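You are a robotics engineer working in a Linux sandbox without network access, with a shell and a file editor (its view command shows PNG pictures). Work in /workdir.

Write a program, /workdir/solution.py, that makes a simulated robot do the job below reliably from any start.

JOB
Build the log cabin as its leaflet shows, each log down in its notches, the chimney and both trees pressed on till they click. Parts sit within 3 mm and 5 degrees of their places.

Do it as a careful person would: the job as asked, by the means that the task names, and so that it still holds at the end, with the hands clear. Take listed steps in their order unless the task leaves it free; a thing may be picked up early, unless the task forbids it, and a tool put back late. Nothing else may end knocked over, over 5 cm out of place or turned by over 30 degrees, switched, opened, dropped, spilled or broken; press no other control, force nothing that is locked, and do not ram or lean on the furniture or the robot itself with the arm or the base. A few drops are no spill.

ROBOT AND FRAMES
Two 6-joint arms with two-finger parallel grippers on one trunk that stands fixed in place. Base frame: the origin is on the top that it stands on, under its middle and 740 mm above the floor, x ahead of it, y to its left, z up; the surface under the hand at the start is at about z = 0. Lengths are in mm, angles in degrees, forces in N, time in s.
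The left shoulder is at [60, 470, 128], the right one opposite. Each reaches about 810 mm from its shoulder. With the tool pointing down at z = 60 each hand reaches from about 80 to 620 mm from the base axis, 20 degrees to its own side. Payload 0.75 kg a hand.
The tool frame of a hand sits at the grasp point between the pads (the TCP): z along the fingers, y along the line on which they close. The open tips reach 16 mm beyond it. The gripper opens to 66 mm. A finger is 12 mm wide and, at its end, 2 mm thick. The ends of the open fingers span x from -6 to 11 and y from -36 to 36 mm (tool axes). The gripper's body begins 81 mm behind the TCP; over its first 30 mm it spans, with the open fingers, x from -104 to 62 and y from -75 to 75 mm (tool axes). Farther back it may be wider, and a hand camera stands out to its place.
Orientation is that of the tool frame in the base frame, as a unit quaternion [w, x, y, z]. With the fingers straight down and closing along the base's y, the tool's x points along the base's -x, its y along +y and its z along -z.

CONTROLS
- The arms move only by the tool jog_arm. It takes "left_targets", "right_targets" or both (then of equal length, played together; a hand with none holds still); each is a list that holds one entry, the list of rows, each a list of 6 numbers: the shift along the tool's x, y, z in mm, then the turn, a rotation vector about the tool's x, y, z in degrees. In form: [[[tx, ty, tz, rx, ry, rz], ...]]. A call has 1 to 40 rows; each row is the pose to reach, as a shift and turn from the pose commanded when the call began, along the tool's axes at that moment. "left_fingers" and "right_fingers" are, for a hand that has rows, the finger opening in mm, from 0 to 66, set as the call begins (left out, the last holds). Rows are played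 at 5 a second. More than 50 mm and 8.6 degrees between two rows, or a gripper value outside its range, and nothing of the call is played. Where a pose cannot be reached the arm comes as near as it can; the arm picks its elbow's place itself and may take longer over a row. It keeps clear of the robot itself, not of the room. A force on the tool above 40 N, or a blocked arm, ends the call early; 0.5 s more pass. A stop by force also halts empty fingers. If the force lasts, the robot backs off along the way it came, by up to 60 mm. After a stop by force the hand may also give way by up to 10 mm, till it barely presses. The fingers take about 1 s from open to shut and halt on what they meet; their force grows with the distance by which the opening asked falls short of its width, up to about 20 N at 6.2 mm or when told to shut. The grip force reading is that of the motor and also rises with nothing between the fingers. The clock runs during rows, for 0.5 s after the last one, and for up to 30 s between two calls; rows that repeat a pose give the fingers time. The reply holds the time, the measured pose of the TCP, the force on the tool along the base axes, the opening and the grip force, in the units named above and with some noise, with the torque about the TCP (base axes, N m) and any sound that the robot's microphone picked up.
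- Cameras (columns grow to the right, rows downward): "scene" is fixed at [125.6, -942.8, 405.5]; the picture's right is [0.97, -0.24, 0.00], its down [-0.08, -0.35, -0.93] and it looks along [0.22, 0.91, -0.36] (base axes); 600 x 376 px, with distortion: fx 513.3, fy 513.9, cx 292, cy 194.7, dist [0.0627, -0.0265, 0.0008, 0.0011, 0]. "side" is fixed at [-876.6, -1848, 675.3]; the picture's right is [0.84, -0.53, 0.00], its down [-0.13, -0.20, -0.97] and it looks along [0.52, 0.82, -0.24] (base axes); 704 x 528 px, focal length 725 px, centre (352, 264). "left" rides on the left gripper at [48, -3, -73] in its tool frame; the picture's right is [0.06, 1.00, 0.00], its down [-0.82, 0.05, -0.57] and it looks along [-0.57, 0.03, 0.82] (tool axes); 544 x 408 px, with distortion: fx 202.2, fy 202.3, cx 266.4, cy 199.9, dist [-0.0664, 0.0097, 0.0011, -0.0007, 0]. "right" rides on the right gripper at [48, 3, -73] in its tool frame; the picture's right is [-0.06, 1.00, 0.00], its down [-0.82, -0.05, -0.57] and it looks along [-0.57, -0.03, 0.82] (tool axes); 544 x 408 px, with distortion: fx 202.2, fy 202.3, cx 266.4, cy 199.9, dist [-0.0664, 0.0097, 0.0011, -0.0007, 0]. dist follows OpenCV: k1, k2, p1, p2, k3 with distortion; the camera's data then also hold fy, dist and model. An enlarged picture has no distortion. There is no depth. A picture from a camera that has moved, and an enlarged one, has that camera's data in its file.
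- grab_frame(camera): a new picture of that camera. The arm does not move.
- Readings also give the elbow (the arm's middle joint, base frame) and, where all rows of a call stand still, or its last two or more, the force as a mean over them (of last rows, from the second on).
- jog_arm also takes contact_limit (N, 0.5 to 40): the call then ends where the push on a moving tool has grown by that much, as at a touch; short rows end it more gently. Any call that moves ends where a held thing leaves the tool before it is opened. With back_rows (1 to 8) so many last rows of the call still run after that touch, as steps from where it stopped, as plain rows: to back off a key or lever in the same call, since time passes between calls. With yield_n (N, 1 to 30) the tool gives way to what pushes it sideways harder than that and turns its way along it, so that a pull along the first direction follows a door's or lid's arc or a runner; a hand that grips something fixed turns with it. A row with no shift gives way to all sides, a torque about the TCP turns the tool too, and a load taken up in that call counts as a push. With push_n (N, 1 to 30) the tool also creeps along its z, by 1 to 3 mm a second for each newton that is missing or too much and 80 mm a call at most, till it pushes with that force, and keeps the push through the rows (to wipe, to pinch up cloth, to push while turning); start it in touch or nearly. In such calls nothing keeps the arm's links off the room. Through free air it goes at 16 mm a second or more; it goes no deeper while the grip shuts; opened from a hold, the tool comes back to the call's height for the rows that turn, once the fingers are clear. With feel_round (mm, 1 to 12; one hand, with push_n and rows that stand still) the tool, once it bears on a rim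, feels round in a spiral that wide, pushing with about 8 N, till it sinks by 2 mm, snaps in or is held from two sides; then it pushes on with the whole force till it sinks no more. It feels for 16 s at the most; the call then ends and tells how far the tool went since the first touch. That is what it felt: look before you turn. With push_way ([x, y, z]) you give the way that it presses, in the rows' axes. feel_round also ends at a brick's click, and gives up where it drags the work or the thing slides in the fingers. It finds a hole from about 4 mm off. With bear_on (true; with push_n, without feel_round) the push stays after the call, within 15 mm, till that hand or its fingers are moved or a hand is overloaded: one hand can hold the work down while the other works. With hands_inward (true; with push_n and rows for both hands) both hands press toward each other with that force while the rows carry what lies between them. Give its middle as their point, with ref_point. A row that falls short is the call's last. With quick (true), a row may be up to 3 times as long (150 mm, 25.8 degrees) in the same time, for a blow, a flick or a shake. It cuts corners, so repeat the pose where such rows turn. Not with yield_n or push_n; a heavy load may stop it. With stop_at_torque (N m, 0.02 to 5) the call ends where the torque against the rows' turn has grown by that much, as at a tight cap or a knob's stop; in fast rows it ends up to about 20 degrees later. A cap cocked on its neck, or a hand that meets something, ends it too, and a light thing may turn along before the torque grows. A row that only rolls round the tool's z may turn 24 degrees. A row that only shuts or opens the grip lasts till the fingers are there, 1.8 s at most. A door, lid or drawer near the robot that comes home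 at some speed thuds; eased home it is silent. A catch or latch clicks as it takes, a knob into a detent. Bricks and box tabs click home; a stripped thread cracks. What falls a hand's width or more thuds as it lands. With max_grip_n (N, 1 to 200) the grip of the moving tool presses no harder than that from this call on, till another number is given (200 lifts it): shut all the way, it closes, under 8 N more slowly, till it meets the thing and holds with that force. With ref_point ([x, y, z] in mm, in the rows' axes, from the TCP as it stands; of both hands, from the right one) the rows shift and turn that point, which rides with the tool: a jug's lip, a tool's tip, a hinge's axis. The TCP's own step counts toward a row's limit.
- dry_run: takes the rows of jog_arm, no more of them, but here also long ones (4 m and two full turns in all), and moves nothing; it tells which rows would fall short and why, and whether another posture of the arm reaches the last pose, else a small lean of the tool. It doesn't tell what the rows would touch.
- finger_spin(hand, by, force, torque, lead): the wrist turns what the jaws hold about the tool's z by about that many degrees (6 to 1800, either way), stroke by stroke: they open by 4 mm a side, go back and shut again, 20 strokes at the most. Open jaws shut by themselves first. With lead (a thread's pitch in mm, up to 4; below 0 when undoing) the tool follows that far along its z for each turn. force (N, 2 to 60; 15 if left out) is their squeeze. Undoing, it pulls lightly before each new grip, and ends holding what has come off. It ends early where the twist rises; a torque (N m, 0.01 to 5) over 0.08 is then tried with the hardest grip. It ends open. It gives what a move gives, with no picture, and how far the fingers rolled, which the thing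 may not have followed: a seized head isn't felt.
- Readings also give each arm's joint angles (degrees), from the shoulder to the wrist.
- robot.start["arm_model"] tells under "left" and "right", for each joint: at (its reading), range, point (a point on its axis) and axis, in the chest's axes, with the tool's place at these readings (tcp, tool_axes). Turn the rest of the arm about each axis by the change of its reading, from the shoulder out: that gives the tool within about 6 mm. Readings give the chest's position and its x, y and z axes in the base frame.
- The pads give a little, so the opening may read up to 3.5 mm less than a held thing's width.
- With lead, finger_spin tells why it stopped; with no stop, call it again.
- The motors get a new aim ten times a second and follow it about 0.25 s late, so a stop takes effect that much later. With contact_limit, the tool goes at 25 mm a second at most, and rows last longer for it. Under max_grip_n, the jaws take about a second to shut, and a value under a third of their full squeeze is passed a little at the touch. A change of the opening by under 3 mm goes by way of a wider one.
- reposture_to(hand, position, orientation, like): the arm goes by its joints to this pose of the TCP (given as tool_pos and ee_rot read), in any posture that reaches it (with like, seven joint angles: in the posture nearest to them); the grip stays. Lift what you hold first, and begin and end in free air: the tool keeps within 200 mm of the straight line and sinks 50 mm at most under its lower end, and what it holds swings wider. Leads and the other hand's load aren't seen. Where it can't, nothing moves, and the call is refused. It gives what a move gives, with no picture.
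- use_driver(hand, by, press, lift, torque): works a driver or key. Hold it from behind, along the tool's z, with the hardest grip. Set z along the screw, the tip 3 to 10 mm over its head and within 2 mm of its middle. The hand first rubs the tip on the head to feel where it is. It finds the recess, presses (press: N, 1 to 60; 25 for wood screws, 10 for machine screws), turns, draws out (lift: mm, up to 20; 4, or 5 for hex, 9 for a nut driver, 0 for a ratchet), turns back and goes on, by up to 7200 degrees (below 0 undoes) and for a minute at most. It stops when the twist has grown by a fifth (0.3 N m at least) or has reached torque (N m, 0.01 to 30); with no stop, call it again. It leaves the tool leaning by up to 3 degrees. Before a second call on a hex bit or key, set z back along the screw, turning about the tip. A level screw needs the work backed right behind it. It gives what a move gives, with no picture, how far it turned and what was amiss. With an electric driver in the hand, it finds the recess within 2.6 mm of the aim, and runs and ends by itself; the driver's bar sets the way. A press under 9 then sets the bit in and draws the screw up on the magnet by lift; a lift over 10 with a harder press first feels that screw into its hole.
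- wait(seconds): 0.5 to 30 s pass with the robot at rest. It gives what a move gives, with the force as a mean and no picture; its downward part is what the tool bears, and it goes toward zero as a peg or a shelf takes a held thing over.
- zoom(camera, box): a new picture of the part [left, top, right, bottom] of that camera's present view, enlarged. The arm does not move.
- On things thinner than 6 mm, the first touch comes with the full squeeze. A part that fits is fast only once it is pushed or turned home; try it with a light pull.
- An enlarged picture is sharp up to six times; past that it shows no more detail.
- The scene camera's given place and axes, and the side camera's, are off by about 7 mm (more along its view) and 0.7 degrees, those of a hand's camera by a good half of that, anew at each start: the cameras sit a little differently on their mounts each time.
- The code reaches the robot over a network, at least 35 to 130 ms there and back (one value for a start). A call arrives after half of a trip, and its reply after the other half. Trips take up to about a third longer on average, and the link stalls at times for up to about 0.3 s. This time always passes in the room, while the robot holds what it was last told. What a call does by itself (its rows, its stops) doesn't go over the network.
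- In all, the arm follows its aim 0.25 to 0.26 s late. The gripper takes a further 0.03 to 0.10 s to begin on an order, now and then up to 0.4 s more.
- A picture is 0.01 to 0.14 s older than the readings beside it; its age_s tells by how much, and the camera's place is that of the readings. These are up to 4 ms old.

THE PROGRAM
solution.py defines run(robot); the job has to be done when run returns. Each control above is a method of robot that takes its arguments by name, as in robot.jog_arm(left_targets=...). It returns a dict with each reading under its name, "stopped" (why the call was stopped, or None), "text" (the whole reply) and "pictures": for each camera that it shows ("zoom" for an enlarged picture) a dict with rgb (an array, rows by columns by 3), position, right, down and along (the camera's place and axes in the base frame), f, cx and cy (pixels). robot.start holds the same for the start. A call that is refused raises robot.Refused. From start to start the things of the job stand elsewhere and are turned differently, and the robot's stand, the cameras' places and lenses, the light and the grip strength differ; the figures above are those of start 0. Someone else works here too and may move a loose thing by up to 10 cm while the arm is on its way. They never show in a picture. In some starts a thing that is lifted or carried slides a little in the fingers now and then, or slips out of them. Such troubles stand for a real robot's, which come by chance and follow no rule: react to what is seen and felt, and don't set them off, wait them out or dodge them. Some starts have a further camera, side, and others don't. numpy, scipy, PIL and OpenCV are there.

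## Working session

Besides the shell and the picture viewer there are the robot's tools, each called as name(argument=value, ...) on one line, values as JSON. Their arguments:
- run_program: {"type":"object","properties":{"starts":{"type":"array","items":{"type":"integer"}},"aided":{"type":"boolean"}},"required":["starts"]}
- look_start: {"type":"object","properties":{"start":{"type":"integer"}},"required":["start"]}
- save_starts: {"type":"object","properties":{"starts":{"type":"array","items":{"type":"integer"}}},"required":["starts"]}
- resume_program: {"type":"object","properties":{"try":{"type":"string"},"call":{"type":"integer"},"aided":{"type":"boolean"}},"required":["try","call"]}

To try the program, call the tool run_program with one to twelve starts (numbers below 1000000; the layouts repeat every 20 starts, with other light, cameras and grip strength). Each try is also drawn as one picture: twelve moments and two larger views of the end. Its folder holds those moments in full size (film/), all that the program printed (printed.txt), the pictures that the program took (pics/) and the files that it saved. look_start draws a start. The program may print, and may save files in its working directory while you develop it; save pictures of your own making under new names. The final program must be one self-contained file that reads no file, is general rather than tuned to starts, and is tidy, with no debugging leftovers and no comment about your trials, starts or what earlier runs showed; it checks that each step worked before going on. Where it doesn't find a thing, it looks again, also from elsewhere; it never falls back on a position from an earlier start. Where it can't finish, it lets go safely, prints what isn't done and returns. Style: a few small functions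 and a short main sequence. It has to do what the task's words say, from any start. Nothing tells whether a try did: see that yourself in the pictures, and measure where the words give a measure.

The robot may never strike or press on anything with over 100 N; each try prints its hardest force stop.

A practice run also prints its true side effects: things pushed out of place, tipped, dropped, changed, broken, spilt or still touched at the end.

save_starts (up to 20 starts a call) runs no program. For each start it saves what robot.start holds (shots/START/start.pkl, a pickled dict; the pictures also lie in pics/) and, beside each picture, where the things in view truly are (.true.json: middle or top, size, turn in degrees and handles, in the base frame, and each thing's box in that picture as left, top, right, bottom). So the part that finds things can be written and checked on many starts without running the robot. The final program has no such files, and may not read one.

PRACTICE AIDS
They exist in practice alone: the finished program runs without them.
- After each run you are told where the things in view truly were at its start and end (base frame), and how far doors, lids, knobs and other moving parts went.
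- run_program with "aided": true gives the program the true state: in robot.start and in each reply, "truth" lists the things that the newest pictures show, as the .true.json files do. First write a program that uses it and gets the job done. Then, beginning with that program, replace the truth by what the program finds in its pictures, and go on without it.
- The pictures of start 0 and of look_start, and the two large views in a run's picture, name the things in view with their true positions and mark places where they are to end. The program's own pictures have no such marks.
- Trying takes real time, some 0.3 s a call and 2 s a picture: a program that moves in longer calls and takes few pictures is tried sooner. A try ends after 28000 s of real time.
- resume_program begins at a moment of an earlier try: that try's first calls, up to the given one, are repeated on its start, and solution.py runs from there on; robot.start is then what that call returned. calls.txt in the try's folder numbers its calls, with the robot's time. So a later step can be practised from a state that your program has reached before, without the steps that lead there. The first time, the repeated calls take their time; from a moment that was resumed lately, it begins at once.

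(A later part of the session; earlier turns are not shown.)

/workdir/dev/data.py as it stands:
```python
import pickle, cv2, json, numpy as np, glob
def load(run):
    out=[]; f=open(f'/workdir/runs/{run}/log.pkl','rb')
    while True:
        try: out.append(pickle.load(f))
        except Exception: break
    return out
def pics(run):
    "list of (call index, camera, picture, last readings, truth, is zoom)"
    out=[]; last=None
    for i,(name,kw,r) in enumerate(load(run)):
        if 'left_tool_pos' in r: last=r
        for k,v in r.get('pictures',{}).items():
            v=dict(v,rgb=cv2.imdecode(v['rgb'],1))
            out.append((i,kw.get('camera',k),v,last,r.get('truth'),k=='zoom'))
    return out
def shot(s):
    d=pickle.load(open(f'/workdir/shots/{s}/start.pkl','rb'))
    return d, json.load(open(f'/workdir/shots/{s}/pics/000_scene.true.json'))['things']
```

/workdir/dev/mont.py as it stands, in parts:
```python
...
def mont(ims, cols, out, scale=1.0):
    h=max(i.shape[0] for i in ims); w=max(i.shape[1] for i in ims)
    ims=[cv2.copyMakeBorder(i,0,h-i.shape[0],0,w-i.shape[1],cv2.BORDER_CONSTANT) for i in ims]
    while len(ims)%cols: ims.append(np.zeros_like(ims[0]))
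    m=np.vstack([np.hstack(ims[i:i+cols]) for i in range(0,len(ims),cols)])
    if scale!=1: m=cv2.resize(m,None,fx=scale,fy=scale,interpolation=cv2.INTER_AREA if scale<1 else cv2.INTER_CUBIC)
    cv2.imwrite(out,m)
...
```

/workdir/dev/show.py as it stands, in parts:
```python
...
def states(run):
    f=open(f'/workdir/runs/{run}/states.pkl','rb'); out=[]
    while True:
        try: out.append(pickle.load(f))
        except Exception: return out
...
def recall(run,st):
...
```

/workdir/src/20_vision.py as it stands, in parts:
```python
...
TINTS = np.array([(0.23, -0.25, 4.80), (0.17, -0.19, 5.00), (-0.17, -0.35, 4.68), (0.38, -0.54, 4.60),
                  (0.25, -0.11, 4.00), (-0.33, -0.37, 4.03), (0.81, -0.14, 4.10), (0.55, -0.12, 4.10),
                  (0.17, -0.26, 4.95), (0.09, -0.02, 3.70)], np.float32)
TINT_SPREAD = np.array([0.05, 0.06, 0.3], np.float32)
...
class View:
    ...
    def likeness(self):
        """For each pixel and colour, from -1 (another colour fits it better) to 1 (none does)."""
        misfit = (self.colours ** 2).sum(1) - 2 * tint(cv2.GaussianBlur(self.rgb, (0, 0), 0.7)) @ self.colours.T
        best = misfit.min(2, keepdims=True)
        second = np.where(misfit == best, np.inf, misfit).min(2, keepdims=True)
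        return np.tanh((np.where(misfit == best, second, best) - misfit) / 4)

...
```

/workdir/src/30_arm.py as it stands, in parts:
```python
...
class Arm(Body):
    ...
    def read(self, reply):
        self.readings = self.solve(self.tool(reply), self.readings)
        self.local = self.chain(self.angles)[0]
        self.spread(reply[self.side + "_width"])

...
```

run_program(starts=[1,3,4,5], aided=true)

```text
start 1: the program ran to its end; ended at 89 s after 57 calls; force stops 0; side effects: none; picture: runs/014_start1/film.png
truly, at the start (base frame, mm): cabin base middle [287.0, 36.0, 15.0], turned -97.0 degrees; long log middle [209.0, 280.0, 21.0], turned -87.0 degrees; long log middle [262.0, 283.0, 21.0], turned -87.0 degrees; short log middle [199.0, 459.0, 21.0], turned -87.0 degrees; short log middle [252.0, 463.0, 21.0], turned -87.0 degrees; long log middle [315.0, 286.0, 21.0], turned -87.0 degrees; long log middle [368.0, 289.0, 21.0], turned -87.0 degrees; short log middle [304.0, 466.0, 21.0], turned -87.0 degrees; short log middle [357.0, 469.0, 21.0], turned -87.0 degrees; long log middle [421.0, 292.0, 21.0], turned -87.0 degrees; long log middle [474.0, 295.0, 21.0], turned -87.0 degrees; gable middle [418.0, 472.0, 37.0], turned -87.0 degrees; gable middle [453.0, -233.0, 37.0], turned -94.0 degrees; ridge pole middle [440.0, -403.0, 16.0], turned -94.0 degrees; cabin door panel middle [315.0, -203.0, 35.0], turned -94.0 degrees; cabin roof middle [316.0, -388.0, 46.0], turned -94.0 degrees
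truly, at the end (base frame, mm): cabin base middle [287.0, 36.0, 15.0], turned -97.0 degrees; long log middle [235.0, 301.0, 20.0], turned -90.0 degrees; long log middle [270.0, 282.0, 21.0], turned -84.0 degrees; short log middle [199.0, 459.0, 21.0], turned -87.0 degrees; short log middle [252.0, 463.0, 21.0], turned -87.0 degrees; long log middle [315.0, 286.0, 21.0], turned -87.0 degrees; long log middle [368.0, 289.0, 21.0], turned -87.0 degrees; short log middle [304.0, 466.0, 21.0], turned -87.0 degrees; short log middle [357.0, 469.0, 21.0], turned -87.0 degrees; long log middle [421.0, 292.0, 21.0], turned -87.0 degrees; long log middle [344.0, 29.0, 30.0], turned -97.0 degrees; gable middle [418.0, 472.0, 37.0], turned -87.0 degrees; gable middle [453.0, -233.0, 37.0], turned -94.0 degrees; ridge pole middle [440.0, -403.0, 16.0], turned -94.0 degrees; cabin door panel middle [315.0, -203.0, 35.0], turned -94.0 degrees; cabin roof middle [316.0, -388.0, 46.0], turned -94.0 degrees
  53   78 INTERRUPTED the fingers missed the long log
  57   89 INTERRUPTED no hand can take the long log as it lies
  57   89 INTERRUPTED no hand can take the long log as it lies
  57   89 INTERRUPTED no hand can take the long log as it lies

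start 3: the program crashed; ended at 196 s after 133 calls; force stops 0; side effects: none; picture: runs/014_start3/film.png
truly, at the start (base frame, mm): cabin base middle [336.0, 36.0, 15.0], turned -84.0 degrees; long log middle [230.0, 302.0, 21.0], turned -88.0 degrees; long log middle [283.0, 304.0, 21.0], turned -88.0 degrees; short log middle [225.0, 482.0, 21.0], turned -88.0 degrees; short log middle [278.0, 484.0, 21.0], turned -88.0 degrees; long log middle [336.0, 305.0, 21.0], turned -88.0 degrees; long log middle [389.0, 307.0, 21.0], turned -88.0 degrees; short log middle [331.0, 485.0, 21.0], turned -88.0 degrees; short log middle [384.0, 487.0, 21.0], turned -88.0 degrees; long log middle [442.0, 308.0, 21.0], turned -88.0 degrees; long log middle [495.0, 310.0, 21.0], turned -88.0 degrees; gable middle [445.0, 489.0, 37.0], turned -88.0 degrees; gable middle [476.0, -180.0, 37.0], turned -91.0 degrees; ridge pole middle [474.0, -350.0, 16.0], turned -91.0 degrees; cabin door panel middle [337.0, -159.0, 35.0], turned -91.0 degrees; cabin roof middle [349.0, -344.0, 46.0], turned -91.0 degrees
truly, at the end (base frame, mm): cabin base middle [336.0, 36.0, 15.0], turned -84.0 degrees; long log middle [230.0, 302.0, 21.0], turned -88.0 degrees; long log middle [318.0, 34.0, 30.0], turned -84.0 degrees; short log middle [225.0, 482.0, 21.0], turned -88.0 degrees; short log middle [278.0, 484.0, 21.0], turned -88.0 degrees; long log middle [336.0, 305.0, 21.0], turned -88.0 degrees; long log middle [389.0, 307.0, 21.0], turned -88.0 degrees; short log middle [362.0, -23.0, 42.0], turned 5.0 degrees; short log middle [350.0, 97.0, 42.0], turned -174.0 degrees; long log middle [442.0, 308.0, 21.0], turned -88.0 degrees; long log middle [393.0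, 41.0, 30.0], turned -84.0 degrees; gable middle [445.0, 489.0, 37.0], turned -88.0 degrees; gable middle [476.0, -180.0, 37.0], turned -91.0 degrees; ridge pole middle [474.0, -350.0, 16.0], turned -91.0 degrees; cabin door panel middle [337.0, -159.0, 35.0], turned -91.0 degrees; cabin roof middle [349.0, -344.0, 46.0], turned -91.0 degrees
 132  194 INTERRUPTED the arm fell short
Traceback (most recent call last):
  File "solution.py", line 1220, in run
    place(bench, next((arm for arm in bench.arms if arm.load), None) or fetch(bench, seat), seat)
                                                                        ~~~~~^^^^^^^^^^^^^
  File "solution.py", line 1122, in fetch
    travel(bench, arm, arm.raised(way @ hold, (way @ hold)[2, 3] + above + 40), opening(arm, part))
    ~~~~~~^^^^^^^^^^^^^^^^^^^^^^^^^^^^^^^^^^^^^^^^^^^^^^^^^^^^^^^^^^^^^^^^^^^^^^^^^^^^^^^^^^^^^^^^^
  File "solution.py", line 1007, in travel
    return arm.follow(arm.paced(first + last, 30 if arm.load else 40), fingers, trust=1)
           ~~~~~~~~~~^^^^^^^^^^^^^^^^^^^^^^^^^^^^^^^^^^^^^^^^^^^^^^^^^^^^^^^^^^^^^^^^^^^
  File "solution.py", line 767, in follow
    self.jog(rows + rows[-1:], fingers)
    ~~~~~~~~^^^^^^^^^^^^^^^^^^^^^^^^^^^
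  File "solution.py", line 782, in jog
    raise Interrupted(trouble)
<run_path>.Interrupted: the arm fell short

During handling of the above exception, another exception occurred:

Traceback (most recent call last):
  File "solution.py", line 1268, in run
    _run(REC)
    ~~~~^^^^^
  File "solution.py", line 1224, in run
    recover(bench)
    ~~~~~~~^^^^^^^
  File "solution.py", line 1211, in recover
    arm.rise(30)
    ~~~~~~~~^^^^
  File "solution.py", line 824, in rise
    self.move(self.raised(self.pose, self.pose[2, 3] + height), step=step)
    ~~~~~~~~~^^^^^^^^^^^^^^^^^^^^^^^^^^^^^^^^^^^^^^^^^^^^^^^^^^^^^^^^^^^^^
  File "solution.py", line 821, in move
    self.follow(self.paced(self.line(self.angles, pose), step), fingers, trust)
    ~~~~~~~~~~~^^^^^^^^^^^^^^^^^^^^^^^^^^^^^^^^^^^^^^^^^^^^^^^^^^^^^^^^^^^^^^^^
  File "solution.py", line 767, in follow
    self.jog(rows + rows[-1:], fingers)
    ~~~~~~~~^^^^^^^^^^^^^^^^^^^^^^^^^^^
  File "solution.py", line 782, in jog
    raise Interrupted(trouble)
<run_path>.Interrupted: the arm fell short

start 4: the program crashed; ended at 682 s after 462 calls; force stops 0; side effects: none; picture: runs/014_start4/film.png
truly, at the start (base frame, mm): cabin base middle [312.0, 44.0, 15.0], turned -95.0 degrees; long log middle [212.0, 335.0, 21.0], turned -96.0 degrees; long log middle [264.0, 329.0, 21.0], turned -96.0 degrees; short log middle [230.0, 514.0, 21.0], turned -96.0 degrees; short log middle [283.0, 509.0, 21.0], turned -96.0 degrees; long log middle [317.0, 324.0, 21.0], turned -96.0 degrees; long log middle [370.0, 319.0, 21.0], turned -96.0 degrees; short log middle [336.0, 503.0, 21.0], turned -96.0 degrees; short log middle [388.0, 498.0, 21.0], turned -96.0 degrees; long log middle [422.0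, 313.0, 21.0], turned -96.0 degrees; long log middle [475.0, 308.0, 21.0], turned -96.0 degrees; gable middle [449.0, 491.0, 37.0], turned -96.0 degrees; gable middle [466.0, -211.0, 37.0], turned -88.0 degrees; ridge pole middle [471.0, -381.0, 16.0], turned -88.0 degrees; cabin door panel middle [325.0, -195.0, 35.0], turned -88.0 degrees; cabin roof middle [345.0, -380.0, 46.0], turned -88.0 degrees
truly, at the end (base frame, mm): cabin base middle [312.0, 44.0, 15.0], turned -95.0 degrees; long log middle [295.0, 44.0, 53.0], turned -94.0 degrees; long log middle [295.0, 45.0, 30.0], turned -95.0 degrees; short log middle [328.0, -18.0, 65.0], turned 175.0 degrees; short log middle [337.0, 102.0, 65.0], turned 175.0 degrees; long log middle [296.0, 46.0, 77.0], turned -95.0 degrees; long log middle [370.0, 40.0, 77.0], turned -95.0 degrees; short log middle [327.0, -18.0, 42.0], turned 176.0 degrees; short log middle [337.0, 101.0, 42.0], turned 175.0 degrees; long log middle [371.0, 38.0, 53.0], turned -95.0 degrees; long log middle [370.0, 39.0, 30.0], turned -95.0 degrees; gable middle [338.0, 103.0, 105.0], turned 175.0 degrees; gable middle [328.0, -16.0, 105.0], turned 175.0 degrees; ridge pole middle [471.0, -381.0, 16.0], turned -88.0 degrees; cabin door panel middle [325.0, -195.0, 35.0], turned -88.0 degrees; cabin roof middle [345.0, -380.0, 46.0], turned -88.0 degrees
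 154  247 INTERRUPTED the short log is not where it was
Traceback (most recent call last):
  File "solution.py", line 1268, in run
    _run(REC)
    ~~~~^^^^^
  File "solution.py", line 1220, in run
    place(bench, next((arm for arm in bench.arms if arm.load), None) or fetch(bench, seat), seat)
                                                                        ~~~~~^^^^^^^^^^^^^
  File "solution.py", line 1122, in fetch
    travel(bench, arm, arm.raised(way @ hold, (way @ hold)[2, 3] + above + 40), opening(arm, part))
    ~~~~~~^^^^^^^^^^^^^^^^^^^^^^^^^^^^^^^^^^^^^^^^^^^^^^^^^^^^^^^^^^^^^^^^^^^^^^^^^^^^^^^^^^^^^^^^^
  File "solution.py", line 1007, in travel
    return arm.follow(arm.paced(first + last, 30 if arm.load else 40), fingers, trust=1)
           ~~~~~~~~~~^^^^^^^^^^^^^^^^^^^^^^^^^^^^^^^^^^^^^^^^^^^^^^^^^^^^^^^^^^^^^^^^^^^
  File "solution.py", line 767, in follow
    self.jog(rows + rows[-1:], fingers)
    ~~~~~~~~^^^^^^^^^^^^^^^^^^^^^^^^^^^
  File "solution.py", line 774, in jog
    reply = self.robot.jog_arm(**{self.side + "_targets": [np.asarray(rows, float).tolist()]}, **options)
  File "solution.py", line 1245, in call
    r = getattr(s._r, name)(**kw); s.n += 1; s.put(name, kw, r); return r
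Refused: row 21 steps farther than a row can; nothing moved

start 5: the program crashed; ended at 194 s after 123 calls; force stops 0; side effects: none; picture: runs/014_start5/film.png
truly, at the start (base frame, mm): cabin base middle [360.0, 43.0, 15.0], turned -90.0 degrees; long log middle [217.0, 286.0, 21.0], turned -92.0 degrees; long log middle [270.0, 285.0, 21.0], turned -92.0 degrees; short log middle [222.0, 466.0, 21.0], turned -92.0 degrees; short log middle [275.0, 464.0, 21.0], turned -92.0 degrees; long log middle [323.0, 283.0, 21.0], turned -92.0 degrees; long log middle [376.0, 281.0, 21.0], turned -92.0 degrees; short log middle [328.0, 463.0, 21.0], turned -92.0 degrees; short log middle [381.0, 461.0, 21.0], turned -92.0 degrees; long log middle [429.0, 279.0, 21.0], turned -92.0 degrees; long log middle [482.0, 278.0, 21.0], turned -92.0 degrees; gable middle [442.0, 459.0, 37.0], turned -92.0 degrees; gable middle [447.0, -170.0, 37.0], turned -85.0 degrees; ridge pole middle [461.0, -339.0, 16.0], turned -85.0 degrees; cabin door panel middle [305.0, -162.0, 35.0], turned -85.0 degrees; cabin roof middle [336.0, -345.0, 46.0], turned -85.0 degrees
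truly, at the end (base frame, mm): cabin base middle [360.0, 43.0, 15.0], turned -90.0 degrees; long log middle [217.0, 286.0, 21.0], turned -92.0 degrees; long log middle [270.0, 285.0, 21.0], turned -92.0 degrees; short log middle [222.0, 466.0, 21.0], turned -92.0 degrees; short log middle [275.0, 464.0, 21.0], turned -92.0 degrees; long log middle [344.0, 43.0, 30.0], turned 90.0 degrees; long log middle [376.0, 281.0, 21.0], turned -92.0 degrees; short log middle [328.0, 463.0, 21.0], turned -92.0 degrees; short log middle [381.0, 461.0, 21.0], turned -92.0 degrees; long log middle [429.0, 279.0, 21.0], turned -92.0 degrees; long log middle [418.0, 42.0, 30.0], turned -90.0 degrees; gable middle [442.0, 459.0, 37.0], turned -92.0 degrees; gable middle [447.0, -170.0, 37.0], turned -85.0 degrees; ridge pole middle [461.0, -339.0, 16.0], turned -85.0 degrees; cabin door panel middle [305.0, -162.0, 35.0], turned -85.0 degrees; cabin roof middle [336.0, -345.0, 46.0], turned -85.0 degrees
 122  193 INTERRUPTED the arm fell short
Traceback (most recent call last):
  File "solution.py", line 1219, in run
    search(bench)
    ~~~~~~^^^^^^^
  File "solution.py", line 1096, in search
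    travel(bench, arm, lookout(arm, x, 35 + y * arm.sign, z), 66)
    ~~~~~~^^^^^^^^^^^^^^^^^^^^^^^^^^^^^^^^^^^^^^^^^^^^^^^^^^^^^^^
  File "solution.py", line 1007, in travel
    return arm.follow(arm.paced(first + last, 30 if arm.load else 40), fingers, trust=1)
           ~~~~~~~~~~^^^^^^^^^^^^^^^^^^^^^^^^^^^^^^^^^^^^^^^^^^^^^^^^^^^^^^^^^^^^^^^^^^^
  File "solution.py", line 767, in follow
    self.jog(rows + rows[-1:], fingers)
    ~~~~~~~~^^^^^^^^^^^^^^^^^^^^^^^^^^^
  File "solution.py", line 782, in jog
    raise Interrupted(trouble)
<run_path>.Interrupted: the arm fell short

During handling of the above exception, another exception occurred:

Traceback (most recent call last):
  File "solution.py", line 1268, in run
    _run(REC)
    ~~~~^^^^^
  File "solution.py", line 1224, in run
    recover(bench)
    ~~~~~~~^^^^^^^
  File "solution.py", line 1211, in recover
    arm.rise(30)
    ~~~~~~~~^^^^
  File "solution.py", line 824, in rise
    self.move(self.raised(self.pose, self.pose[2, 3] + height), step=step)
    ~~~~~~~~~^^^^^^^^^^^^^^^^^^^^^^^^^^^^^^^^^^^^^^^^^^^^^^^^^^^^^^^^^^^^^
  File "solution.py", line 821, in move
    self.follow(self.paced(self.line(self.angles, pose), step), fingers, trust)
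    ~~~~~~~~~~~^^^^^^^^^^^^^^^^^^^^^^^^^^^^^^^^^^^^^^^^^^^^^^^^^^^^^^^^^^^^^^^^
  File "solution.py", line 767, in follow
    self.jog(rows + rows[-1:], fingers)
    ~~~~~~~~^^^^^^^^^^^^^^^^^^^^^^^^^^^
  File "solution.py", line 782, in jog
    raise Interrupted(trouble)
<run_path>.Interrupted: the arm fell short
```

```bash
cd /workdir && F='grep -v  -e inspect -e settle -e OVER'; sed -n '/^  4[0-9] /,$p' runs/014_start1/dev.txt | cut -c1-190 | head -32; echo; tail -6 runs/014_start3/dev.txt| cut -c1-200; echo; tail -3 runs/014_start4/dev.txt| cut -c1-200; grep -B4 -A3 INTERR runs/014_start4/dev.txt| cut -c1-200; echo;  $F runs/014_start5/dev.txt | grep -v look | cut -c1-150 | sed -n '18,48p'; tail -3 runs/014_start5/dev.txt
```

```text
  41   60 look right [-.13 -.00 -.13 -.02 -.02 .01] base 0.93 2049 all 0.93 2984 surprise 2
  42   60 look left [.06 -.30 -.12 .06 .02 .04] base 1.00 1192 all 0.98 2116 surprise 2
  42   60 inspect [.17 .32 .75 .43 .22 .12] doubt [.19 .31 .26 .26 1.17 .16]
  42   60 PLACED long log [.56 .75 -.08 .93 .07 -.19]
  42   60 PLAN long log 3.98 left hold [34.2 .00 9.4] z [.00 -.00 -1] x [.13 .99 -.00] [55 -2 134 -.00 48 -32] [66 36 72 -.00 72 -31]
  42   60 travel left [217 246 96.9] height 83.96
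  44   64 look left [2.13 .35 -.27 -.10 .25 -.11] base 0.96 676 all 0.96 3624 surprise 15
  46   67 look left [.88 -.51 .25 .08 .00 -.16] base 0.97 575 all 0.67 2688 surprise 19 long log:0.09 door:0.58
  46   67 CONFIRM long log 0.09 769 0.82 [1.46 21.5 -2.9 .81 -1.73 -3.85]
  48   69 look left [.34 .48 .17 .06 .04 -.17] base 0.85 589 all 0.56 2327 surprise 11 long log:0.01 long log:0.56
  48   69 CONFIRM long log 0.01 798 0.72 [4.55 5.33 -.33 -.05 1.86 1.26]
  49   72   settle [.36 .35 -3.04] 0.80
  50   74   settle [1.16 -1.51 .31] 0.39
  51   76   settle [.46 -.04 .20] 0.16
  52   77 GRIPPED 11.30 [.55 -.39 .98 .14 -.01 .09]
  53   78 INTERRUPTED the fingers missed the long log
  54   80 travel right [280 -340 290] height 213.33
  55   84 travel left [300 165 270] height 53.07
  57   89 look left [1.16 -1.08 .34 .05 .12 .30] base 1.00 1185 all 0.90 4241 surprise 12 long log:0.17
  57   89 found long log 0.75 [240 302 18.8 -.04 .04 89.1]
  57   89 INTERRUPTED no hand can take the long log as it lies
  57   89 INTERRUPTED no hand can take the long log as it lies
  57   89 INTERRUPTED no hand can take the long log as it lies

 131  190 look left [.69 -.03 -.82 -.07 .05 -.05] base 0.98 967 all 0.99 2738 surprise 12
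 131  190 inspect [.30 -.08 .23 -.06 .67 -.11] doubt [.32 .18 .36 1.29 .36 .17]
 131  190 PLACED short log [.20 -2.29 .36 -.38 .37 -.47]
 131  190 PLAN long log 0.77 left hold [2.16 .00 10.5] z [.02 -.17 -.98] x [-.09 .98 -.17] [19 20 102 11 55 -76] [50 37 66 6 69 -37]
 131  190 travel left [450 300 97] height 95.33
 132  194 INTERRUPTED the arm fell short

 461  680 PLACED gable [.52 .38 -.25 -1.11 -.84 -.26]
 461  680 PLAN ridge pole 3.53 right hold [-1 .00 12.7] z [.03 .34 -.94] x [-.08 -.94 -.34] [3 22 102 24 58 -102] [59 36 56 9 70 -28]
 461  680 travel right [473 -381 86.2] height 186.24
 151  237 travel right [160 -90.6 208] height 208.15
 152  242 travel left [220 352 97] height 97.02
 154  247 look left [.40 -.23 .54 .09 .05 -.12] base 0.81 189 all 0.69 2275 surprise 2 short log:0.00
 154  247 CONFIRM short log 0.00 634 0.00 [-.06 .46 -.06 .01 -.02 -.13]
 154  247 INTERRUPTED the short log is not where it was
 155  249 travel right [280 -340 290] height 207.90
 156  253 travel left [300 165 270] height 126.96
 158  258 look left [.36 -.78 .48 .03 .10 .00] base 0.99 1092 all 0.99 3433 surprise 4

   6   10 travel left [410 375 270] height 270.00
   8   13 found long log 0.94 [434 277 21.2 .02 .02 -92.3]
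   8   13 found gable 0.92 [388 458 20.2 -.06 -.08 87.5]
   8   13 found long log 1.00 [486 275 21.9 -.00 -.01 -92.2]
   8   13 found ridge pole 0.89 [338 286 17.1 -.02 -.02 -92.3]
   8   13 travel right [300 -95 270] height 270.00
  10   18 found gable 1.00 [447 -176 19.9 -.01 -.05 94.3]
  10   18 found tree 1.00 [207 -249 9.44 .00 -.03 116]
  10   18 found chimney 1.00 [212 -324 9.03 -.00 -.00 -64]
  10   18 travel right [280 -305 300] height 271.31
  12   21 found ridge pole 0.53 [459 -339 16 .01 .01 -85.9]
  12   21 found tree 1.00 [201 -174 9.33 .02 -.03 -14.8]
  12   21 travel right [410 -305 270] height 270.00
  14   24 found gable 0.99 [445 -177 22.3 -.08 -.16 94.2]
  14   24 found ridge pole 0.87 [459 -347 14.7 .02 -.02 94]
  14   24 travel right [380 -117 270] height 270.00
  16   27 travel right [220 -195 270] height 269.48
  18   30 found gable 0.99 [444 -176 21.2 .00 -.01 94.6]
  18   30 travel right [340 -425 300] height 269.38
  20   34 found roof 0.78 [335 -351 10.1 .08 -.04 -85.6]
  21   34   ways roof [1.54 6.07] -85.70
  21   34 travel left [400 165 270] height 266.40
  23   37 found gable 0.97 [446 -173 20.9 -.17 -.07 94.3]
  23   37 travel left [220 265 270] height 270.00
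  25   40 travel left [340 495 300] height 270.48
  27   44 PLAN long log 1.33 left hold [2.16 .00 10.5] z [-.00 -.17 -.98] x [.00 .98 -.17] [21 28 90 11 60 -77] [48 42 62 7 69 -45]
  27   44 travel right [195 -111 210] height 210.15
  28   48 travel left [486 273 96.1] height 96.08
  38   65 GRIPPED 20.50 [-.53 -.90 3.25 .33 -.13 .02]
  39   67 travel left [420 37.1 68.4] height 72.94
  53   82 DOWN [.31 .95 .67 .27 .18 -.12]
 120  185 travel right [280 -340 290] height 213.13
 121  190 travel left [300 165 270] height 77.28
 122  193 INTERRUPTED the arm fell short
```

```bash
cd /workdir && python3 - <<'E'
import sys; sys.path.insert(0,'dev')
from data import *
for run,n in [('014_start3',132),('014_start5',122)]:
    L=load(run)
    for i in (n-1,n,n+1):
        if L[i][0]=='jog_arm': print(run,i,[l for l in L[i][2]['text'].split('\n') if not any(k in l for k in ('chest','force','torque','elbow','width','time_s','ee_rot'))])
E
```

```text
014_start3 132 ['left_tool_pos: [407.5, 48.1, 94.0]', 'left_joint angles: [55.2, 39.5, 0.0, 56.9, -13.2, 80.9, -175.1]', 'left hand out of reach, approached as far as the arm can: row 13 (row 13: joint 6 at its end (1 is at the shoulder); short by 10.0 mm and 7.0 degrees)', 'right_tool_pos: [164.8, -102.4, 219.9]', 'right_joint angles: [89.9, -16.2, 0.0, 121.3, -45.3, 47.0, 70.2]', "left joints allow a turn about the tool's z of: [0.0, -350.0]"]
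014_start3 133 ['left_tool_pos: [406.5, 49.4, 116.8]', 'left_joint angles: [55.2, 37.6, 0.0, 55.8, -13.1, 82.7, -175.4]', 'left hand out of reach, approached as far as the arm can: row 4 (row 4: joint 6 at its end (1 is at the shoulder); short by 11.0 mm and 1.0 degrees)', 'right_tool_pos: [164.8, -102.4, 219.9]', 'right_joint angles: [89.9, -16.2, 0.0, 121.3, -45.3, 47.0, 70.2]', "left joints allow a turn about the tool's z of: [0.0, -350.0]"]
014_start5 121 ['left_tool_pos: [347.3, 51.6, 81.1]', 'left_joint angles: [46.7, 29.1, 0.0, 79.8, 25.1, 67.0, 121.8]', 'right_tool_pos: [282.9, -336.3, 286.7]', 'right_joint angles: [30.2, -18.4, 0.0, 97.8, 1.0, 99.8, 30.9]', "right joints allow a turn about the tool's z of: [140.0, -200.0]"]
014_start5 122 ['left_tool_pos: [337.6, 67.5, 114.1]', 'left_joint angles: [47.6, 25.1, 0.0, 78.9, 20.3, 73.3, 169.1]', 'left hand out of reach, approached as far as the arm can: row 11 (row 11: joint 6 at its end (1 is at the shoulder); short by 4.0 mm and 5.0 degrees)', 'right_tool_pos: [282.7, -336.2, 288.3]', 'right_joint angles: [30.1, -18.4, 0.0, 97.6, 1.1, 99.9, 30.9]', "left joints allow a turn about the tool's z of: [350.0, 0.0]"]
014_start5 123 ['left_tool_pos: [338.6, 69.6, 137.3]', 'left_joint angles: [47.3, 23.4, 0.0, 77.1, 20.1, 76.0, 169.1]', 'left hand out of reach, approached as far as the arm can: row 4 (row 4: joint 6 at its end (1 is at the shoulder); short by 11.0 mm and 1.0 degrees)', 'right_tool_pos: [282.8, -336.2, 288.7]', 'right_joint angles: [30.1, -18.5, 0.0, 97.5, 1.1, 99.9, 30.9]', "left joints allow a turn about the tool's z of: [350.0, 0.0]"]
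```

```bash
cd /workdir && cat > dev/moves.py <<'E'
# usage: moves.py run...  -> changes of true poses between pictures (things not seen before at that pose)
import sys; sys.path.insert(0,'/workdir/dev')
from data import *
for run in sys.argv[1:]:
    if ':' in run: run,a,b=run.split(':'); a,b=int(a),int(b)
    else: a,b=0,9999
    seen=[]; print(run)
    for i,(n,k,r) in enumerate(load(run)):
        for t in r.get('truth') or []:
            if 'centre' not in t: continue
            v=np.r_[t['centre'],t['yaw'],t.get('tilt',0)]
            if not any(m==t['name'] and abs(v-w).max()<2.5 for m,w in seen):
                seen.append((t['name'],v))
                if i and a<=i<=b: print('  ',i,t['name'],v.astype(int))
E
python3 dev/moves.py 014_start1:42:60 014_start4:150:160 014_start5:55:125; grep -n CONFIRM runs/013_start1/dev.txt | head; grep -v -e inspect -e settle -e OVER -e look runs/014_start5/dev.txt | cut -c1-150 | sed -n '49,75p'
```

```text
014_start1
   45 long log [229 303  21 -90   0]
   47 long log [236 303  21 -90  53]
   49 long log [238 303  20 -90  61]
   49 long log [266 281  21 -86   0]
   52 long log [235 301  21 -90  86]
   53 long log [235 301  20 -90  81]
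   53 long log [269 282  21 -84   0]
014_start4
   153 long log [268 319  21 -96   0]
014_start5
   93 long log [320 286  44 -92   1]
   94 long log [341  43  70  90   1]
   95 long log [342  42  59  90   1]
   98 long log [342  42  43  90   1]
   101 long log [344  42  40  90   2]
   103 long log [342  42  37  90   1]
   106 long log [342  46  39  91   1]
   114 long log [344  43  30  90   1]
357: 337  392 CONFIRM long log 0.70 283 0.60 [-3.5 4.87 4.75 3.88 -2.85 1.41]
  57   86 PLACED long log [.59 .77 .54 1.34 .27 -.06]
  57   86 travel right [280 -340 290] height 208.63
  58   90 travel left [300 165 270] height 78.80
  60   94 travel left [280 375 300] height 268.84
  62   98 travel left [410 375 270] height 270.00
  64  100 travel right [300 -95 270] height 270.00
  66  104 travel right [280 -305 300] height 270.82
  68  107 travel right [410 -305 270] height 270.00
  70  109 found gable 1.00 [445 -175 22.1 -.05 -.16 94.2]
  70  109 travel right [380 -117 270] height 267.88
  72  112 found gable 1.00 [445 -174 22 -.09 -.14 94.5]
  72  112 travel right [220 -195 270] height 269.61
  74  115 found gable 0.99 [446 -175 20.8 .02 -.03 94.9]
  74  115 travel right [340 -425 300] height 269.56
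  76  119 travel left [400 165 270] height 269.33
  78  122 found gable 0.99 [446 -173 21.4 -.24 -.06 94.2]
  78  122 travel left [220 265 270] height 270.00
  80  125 travel left [340 495 300] height 271.01
  82  128 PLAN long log 10.72 left hold [-5.11 2.24 9.7] z [-.21 -.34 -.92] x [.07 -.94 .33] [50 11 121 -27 58 -24] [47 33 82 26 61 127]
  82  128 travel right [195 -111 211] height 210.59
  83  134 travel left [324 276 96.5] height 96.47
  92  149 GRIPPED 20.90 [.99 .90 .22 .02 .23 -.09]
  93  151 travel left [347 44 70.8] height 113.32
 116  182 DOWN [.24 .99 .40 .20 .08 -.09]
 120  185 PLACED long log [.10 .80 .01 .33 .07 -.05]
 120  185 travel right [280 -340 290] height 213.13
 121  190 travel left [300 165 270] height 77.28
```

```bash
cd /workdir && sed -n '3,22p' runs/014_start5/dev.txt | cut -c1-120; cat > /tmp/p3.py <<'E'
import sys; sys.argv=['x']
exec(open('/workdir/dev/show.py').read())
ims=[]
COL=np.array([(120,160,200),(200,230,240),(0,200,0),(0,140,255),(40,40,100),(0,90,0),(0,0,255),(200,0,200),(0,255,255),(60,60,60)],np.uint8)
for run,n in [('014_start5',5),('014_start5',8),('014_start5',12)]:
    S=states(run); st=[s for s in S if s['n']<=n][-1]; b,(v,),_=recall(run,st)
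    ims.append(np.uint8(v.rgb[::-1,::-1,::-1])); ims.append(COL[v.likeness.argmax(2)][::-1,::-1]); print(v.n,(v.colours-TINTS/TINT_SPREAD)[0])
mont(ims,2,'/tmp/m.png',1.1)
E
OMP_NUM_THREADS=1 python3 /tmp/p3.py
```

```text
   0    0 travel right [280 -340 290] height 268.30
   1    3 travel left [300 165 270] height 218.00
   3    5 base 1.00
   3    5 found long log 0.96 [240 294 21.2 .10 .05 -100]
   3    5 found long log 0.95 [292 285 20.4 .04 -.02 80.2]
   3    5 found long log 1.00 [345 276 19.6 -.04 -.04 -99.8]
   3    5 found short log 0.95 [271 469 21.3 -.02 .00 79.9]
   3    5 found short log 0.95 [323 462 19.3 .02 -.00 80.7]
   3    5 found short log 0.97 [376 454 19.1 -.11 -.10 -99.8]
   3    5 found door 0.88 [266 -161 34 -.11 -.12 90.4]
   4    5   ways door [3.41 6.24] 89.65
   4    5 travel left [280 375 300] height 263.94
   6   10 look left [-1.7 -.22 .19 .02 -.40 -7.62] base 0.97 986 all 0.94 3169 surprise 15
   6   10 found long log 0.99 [382 281 22.7 -.03 -.04 -92.2]
   6   10 found gable 0.99 [450 457 19.5 -.04 .01 87.6]
   6   10 found ridge pole 0.00 [231 373 16 -.00 .00 -92.8]
   6   10 travel left [410 375 270] height 270.00
   8   13 look left [1.27 -1.71 -.49 -.02 .06 .03] base 1.00 941 all 0.95 2827 surprise 9
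   8   13 found long log 0.94 [434 277 21.2 .02 .02 -92.3]
   8   13 found gable 0.92 [388 458 20.2 -.06 -.08 87.5]Traceback (most recent call last):
  File "/tmp/p3.py", line 6, in <module>
    S=states(run); st=[s for s in S if s['n']<=n][-1]; b,(v,),_=recall(run,st)
                      ~~~~~~~~~~~~~~~~~~~~~~~~~~~^^^^
IndexError: list index out of range
```

```bash
cd /workdir && sed -i "s/('014_start5',5)/('014_start5',6)/" /tmp/p3.py && OMP_NUM_THREADS=1 python3 /tmp/p3.py
```

```text
mount left [52.2 -6.08 -79.2] 1.00
mount right [41.9 2.09 -69.4] 1.00
6 [ 0.19 -0.34 -0.45]
8 [ 0.19 -0.34 -0.45]
12 [ 1.17 -0.67 -0.34]
```

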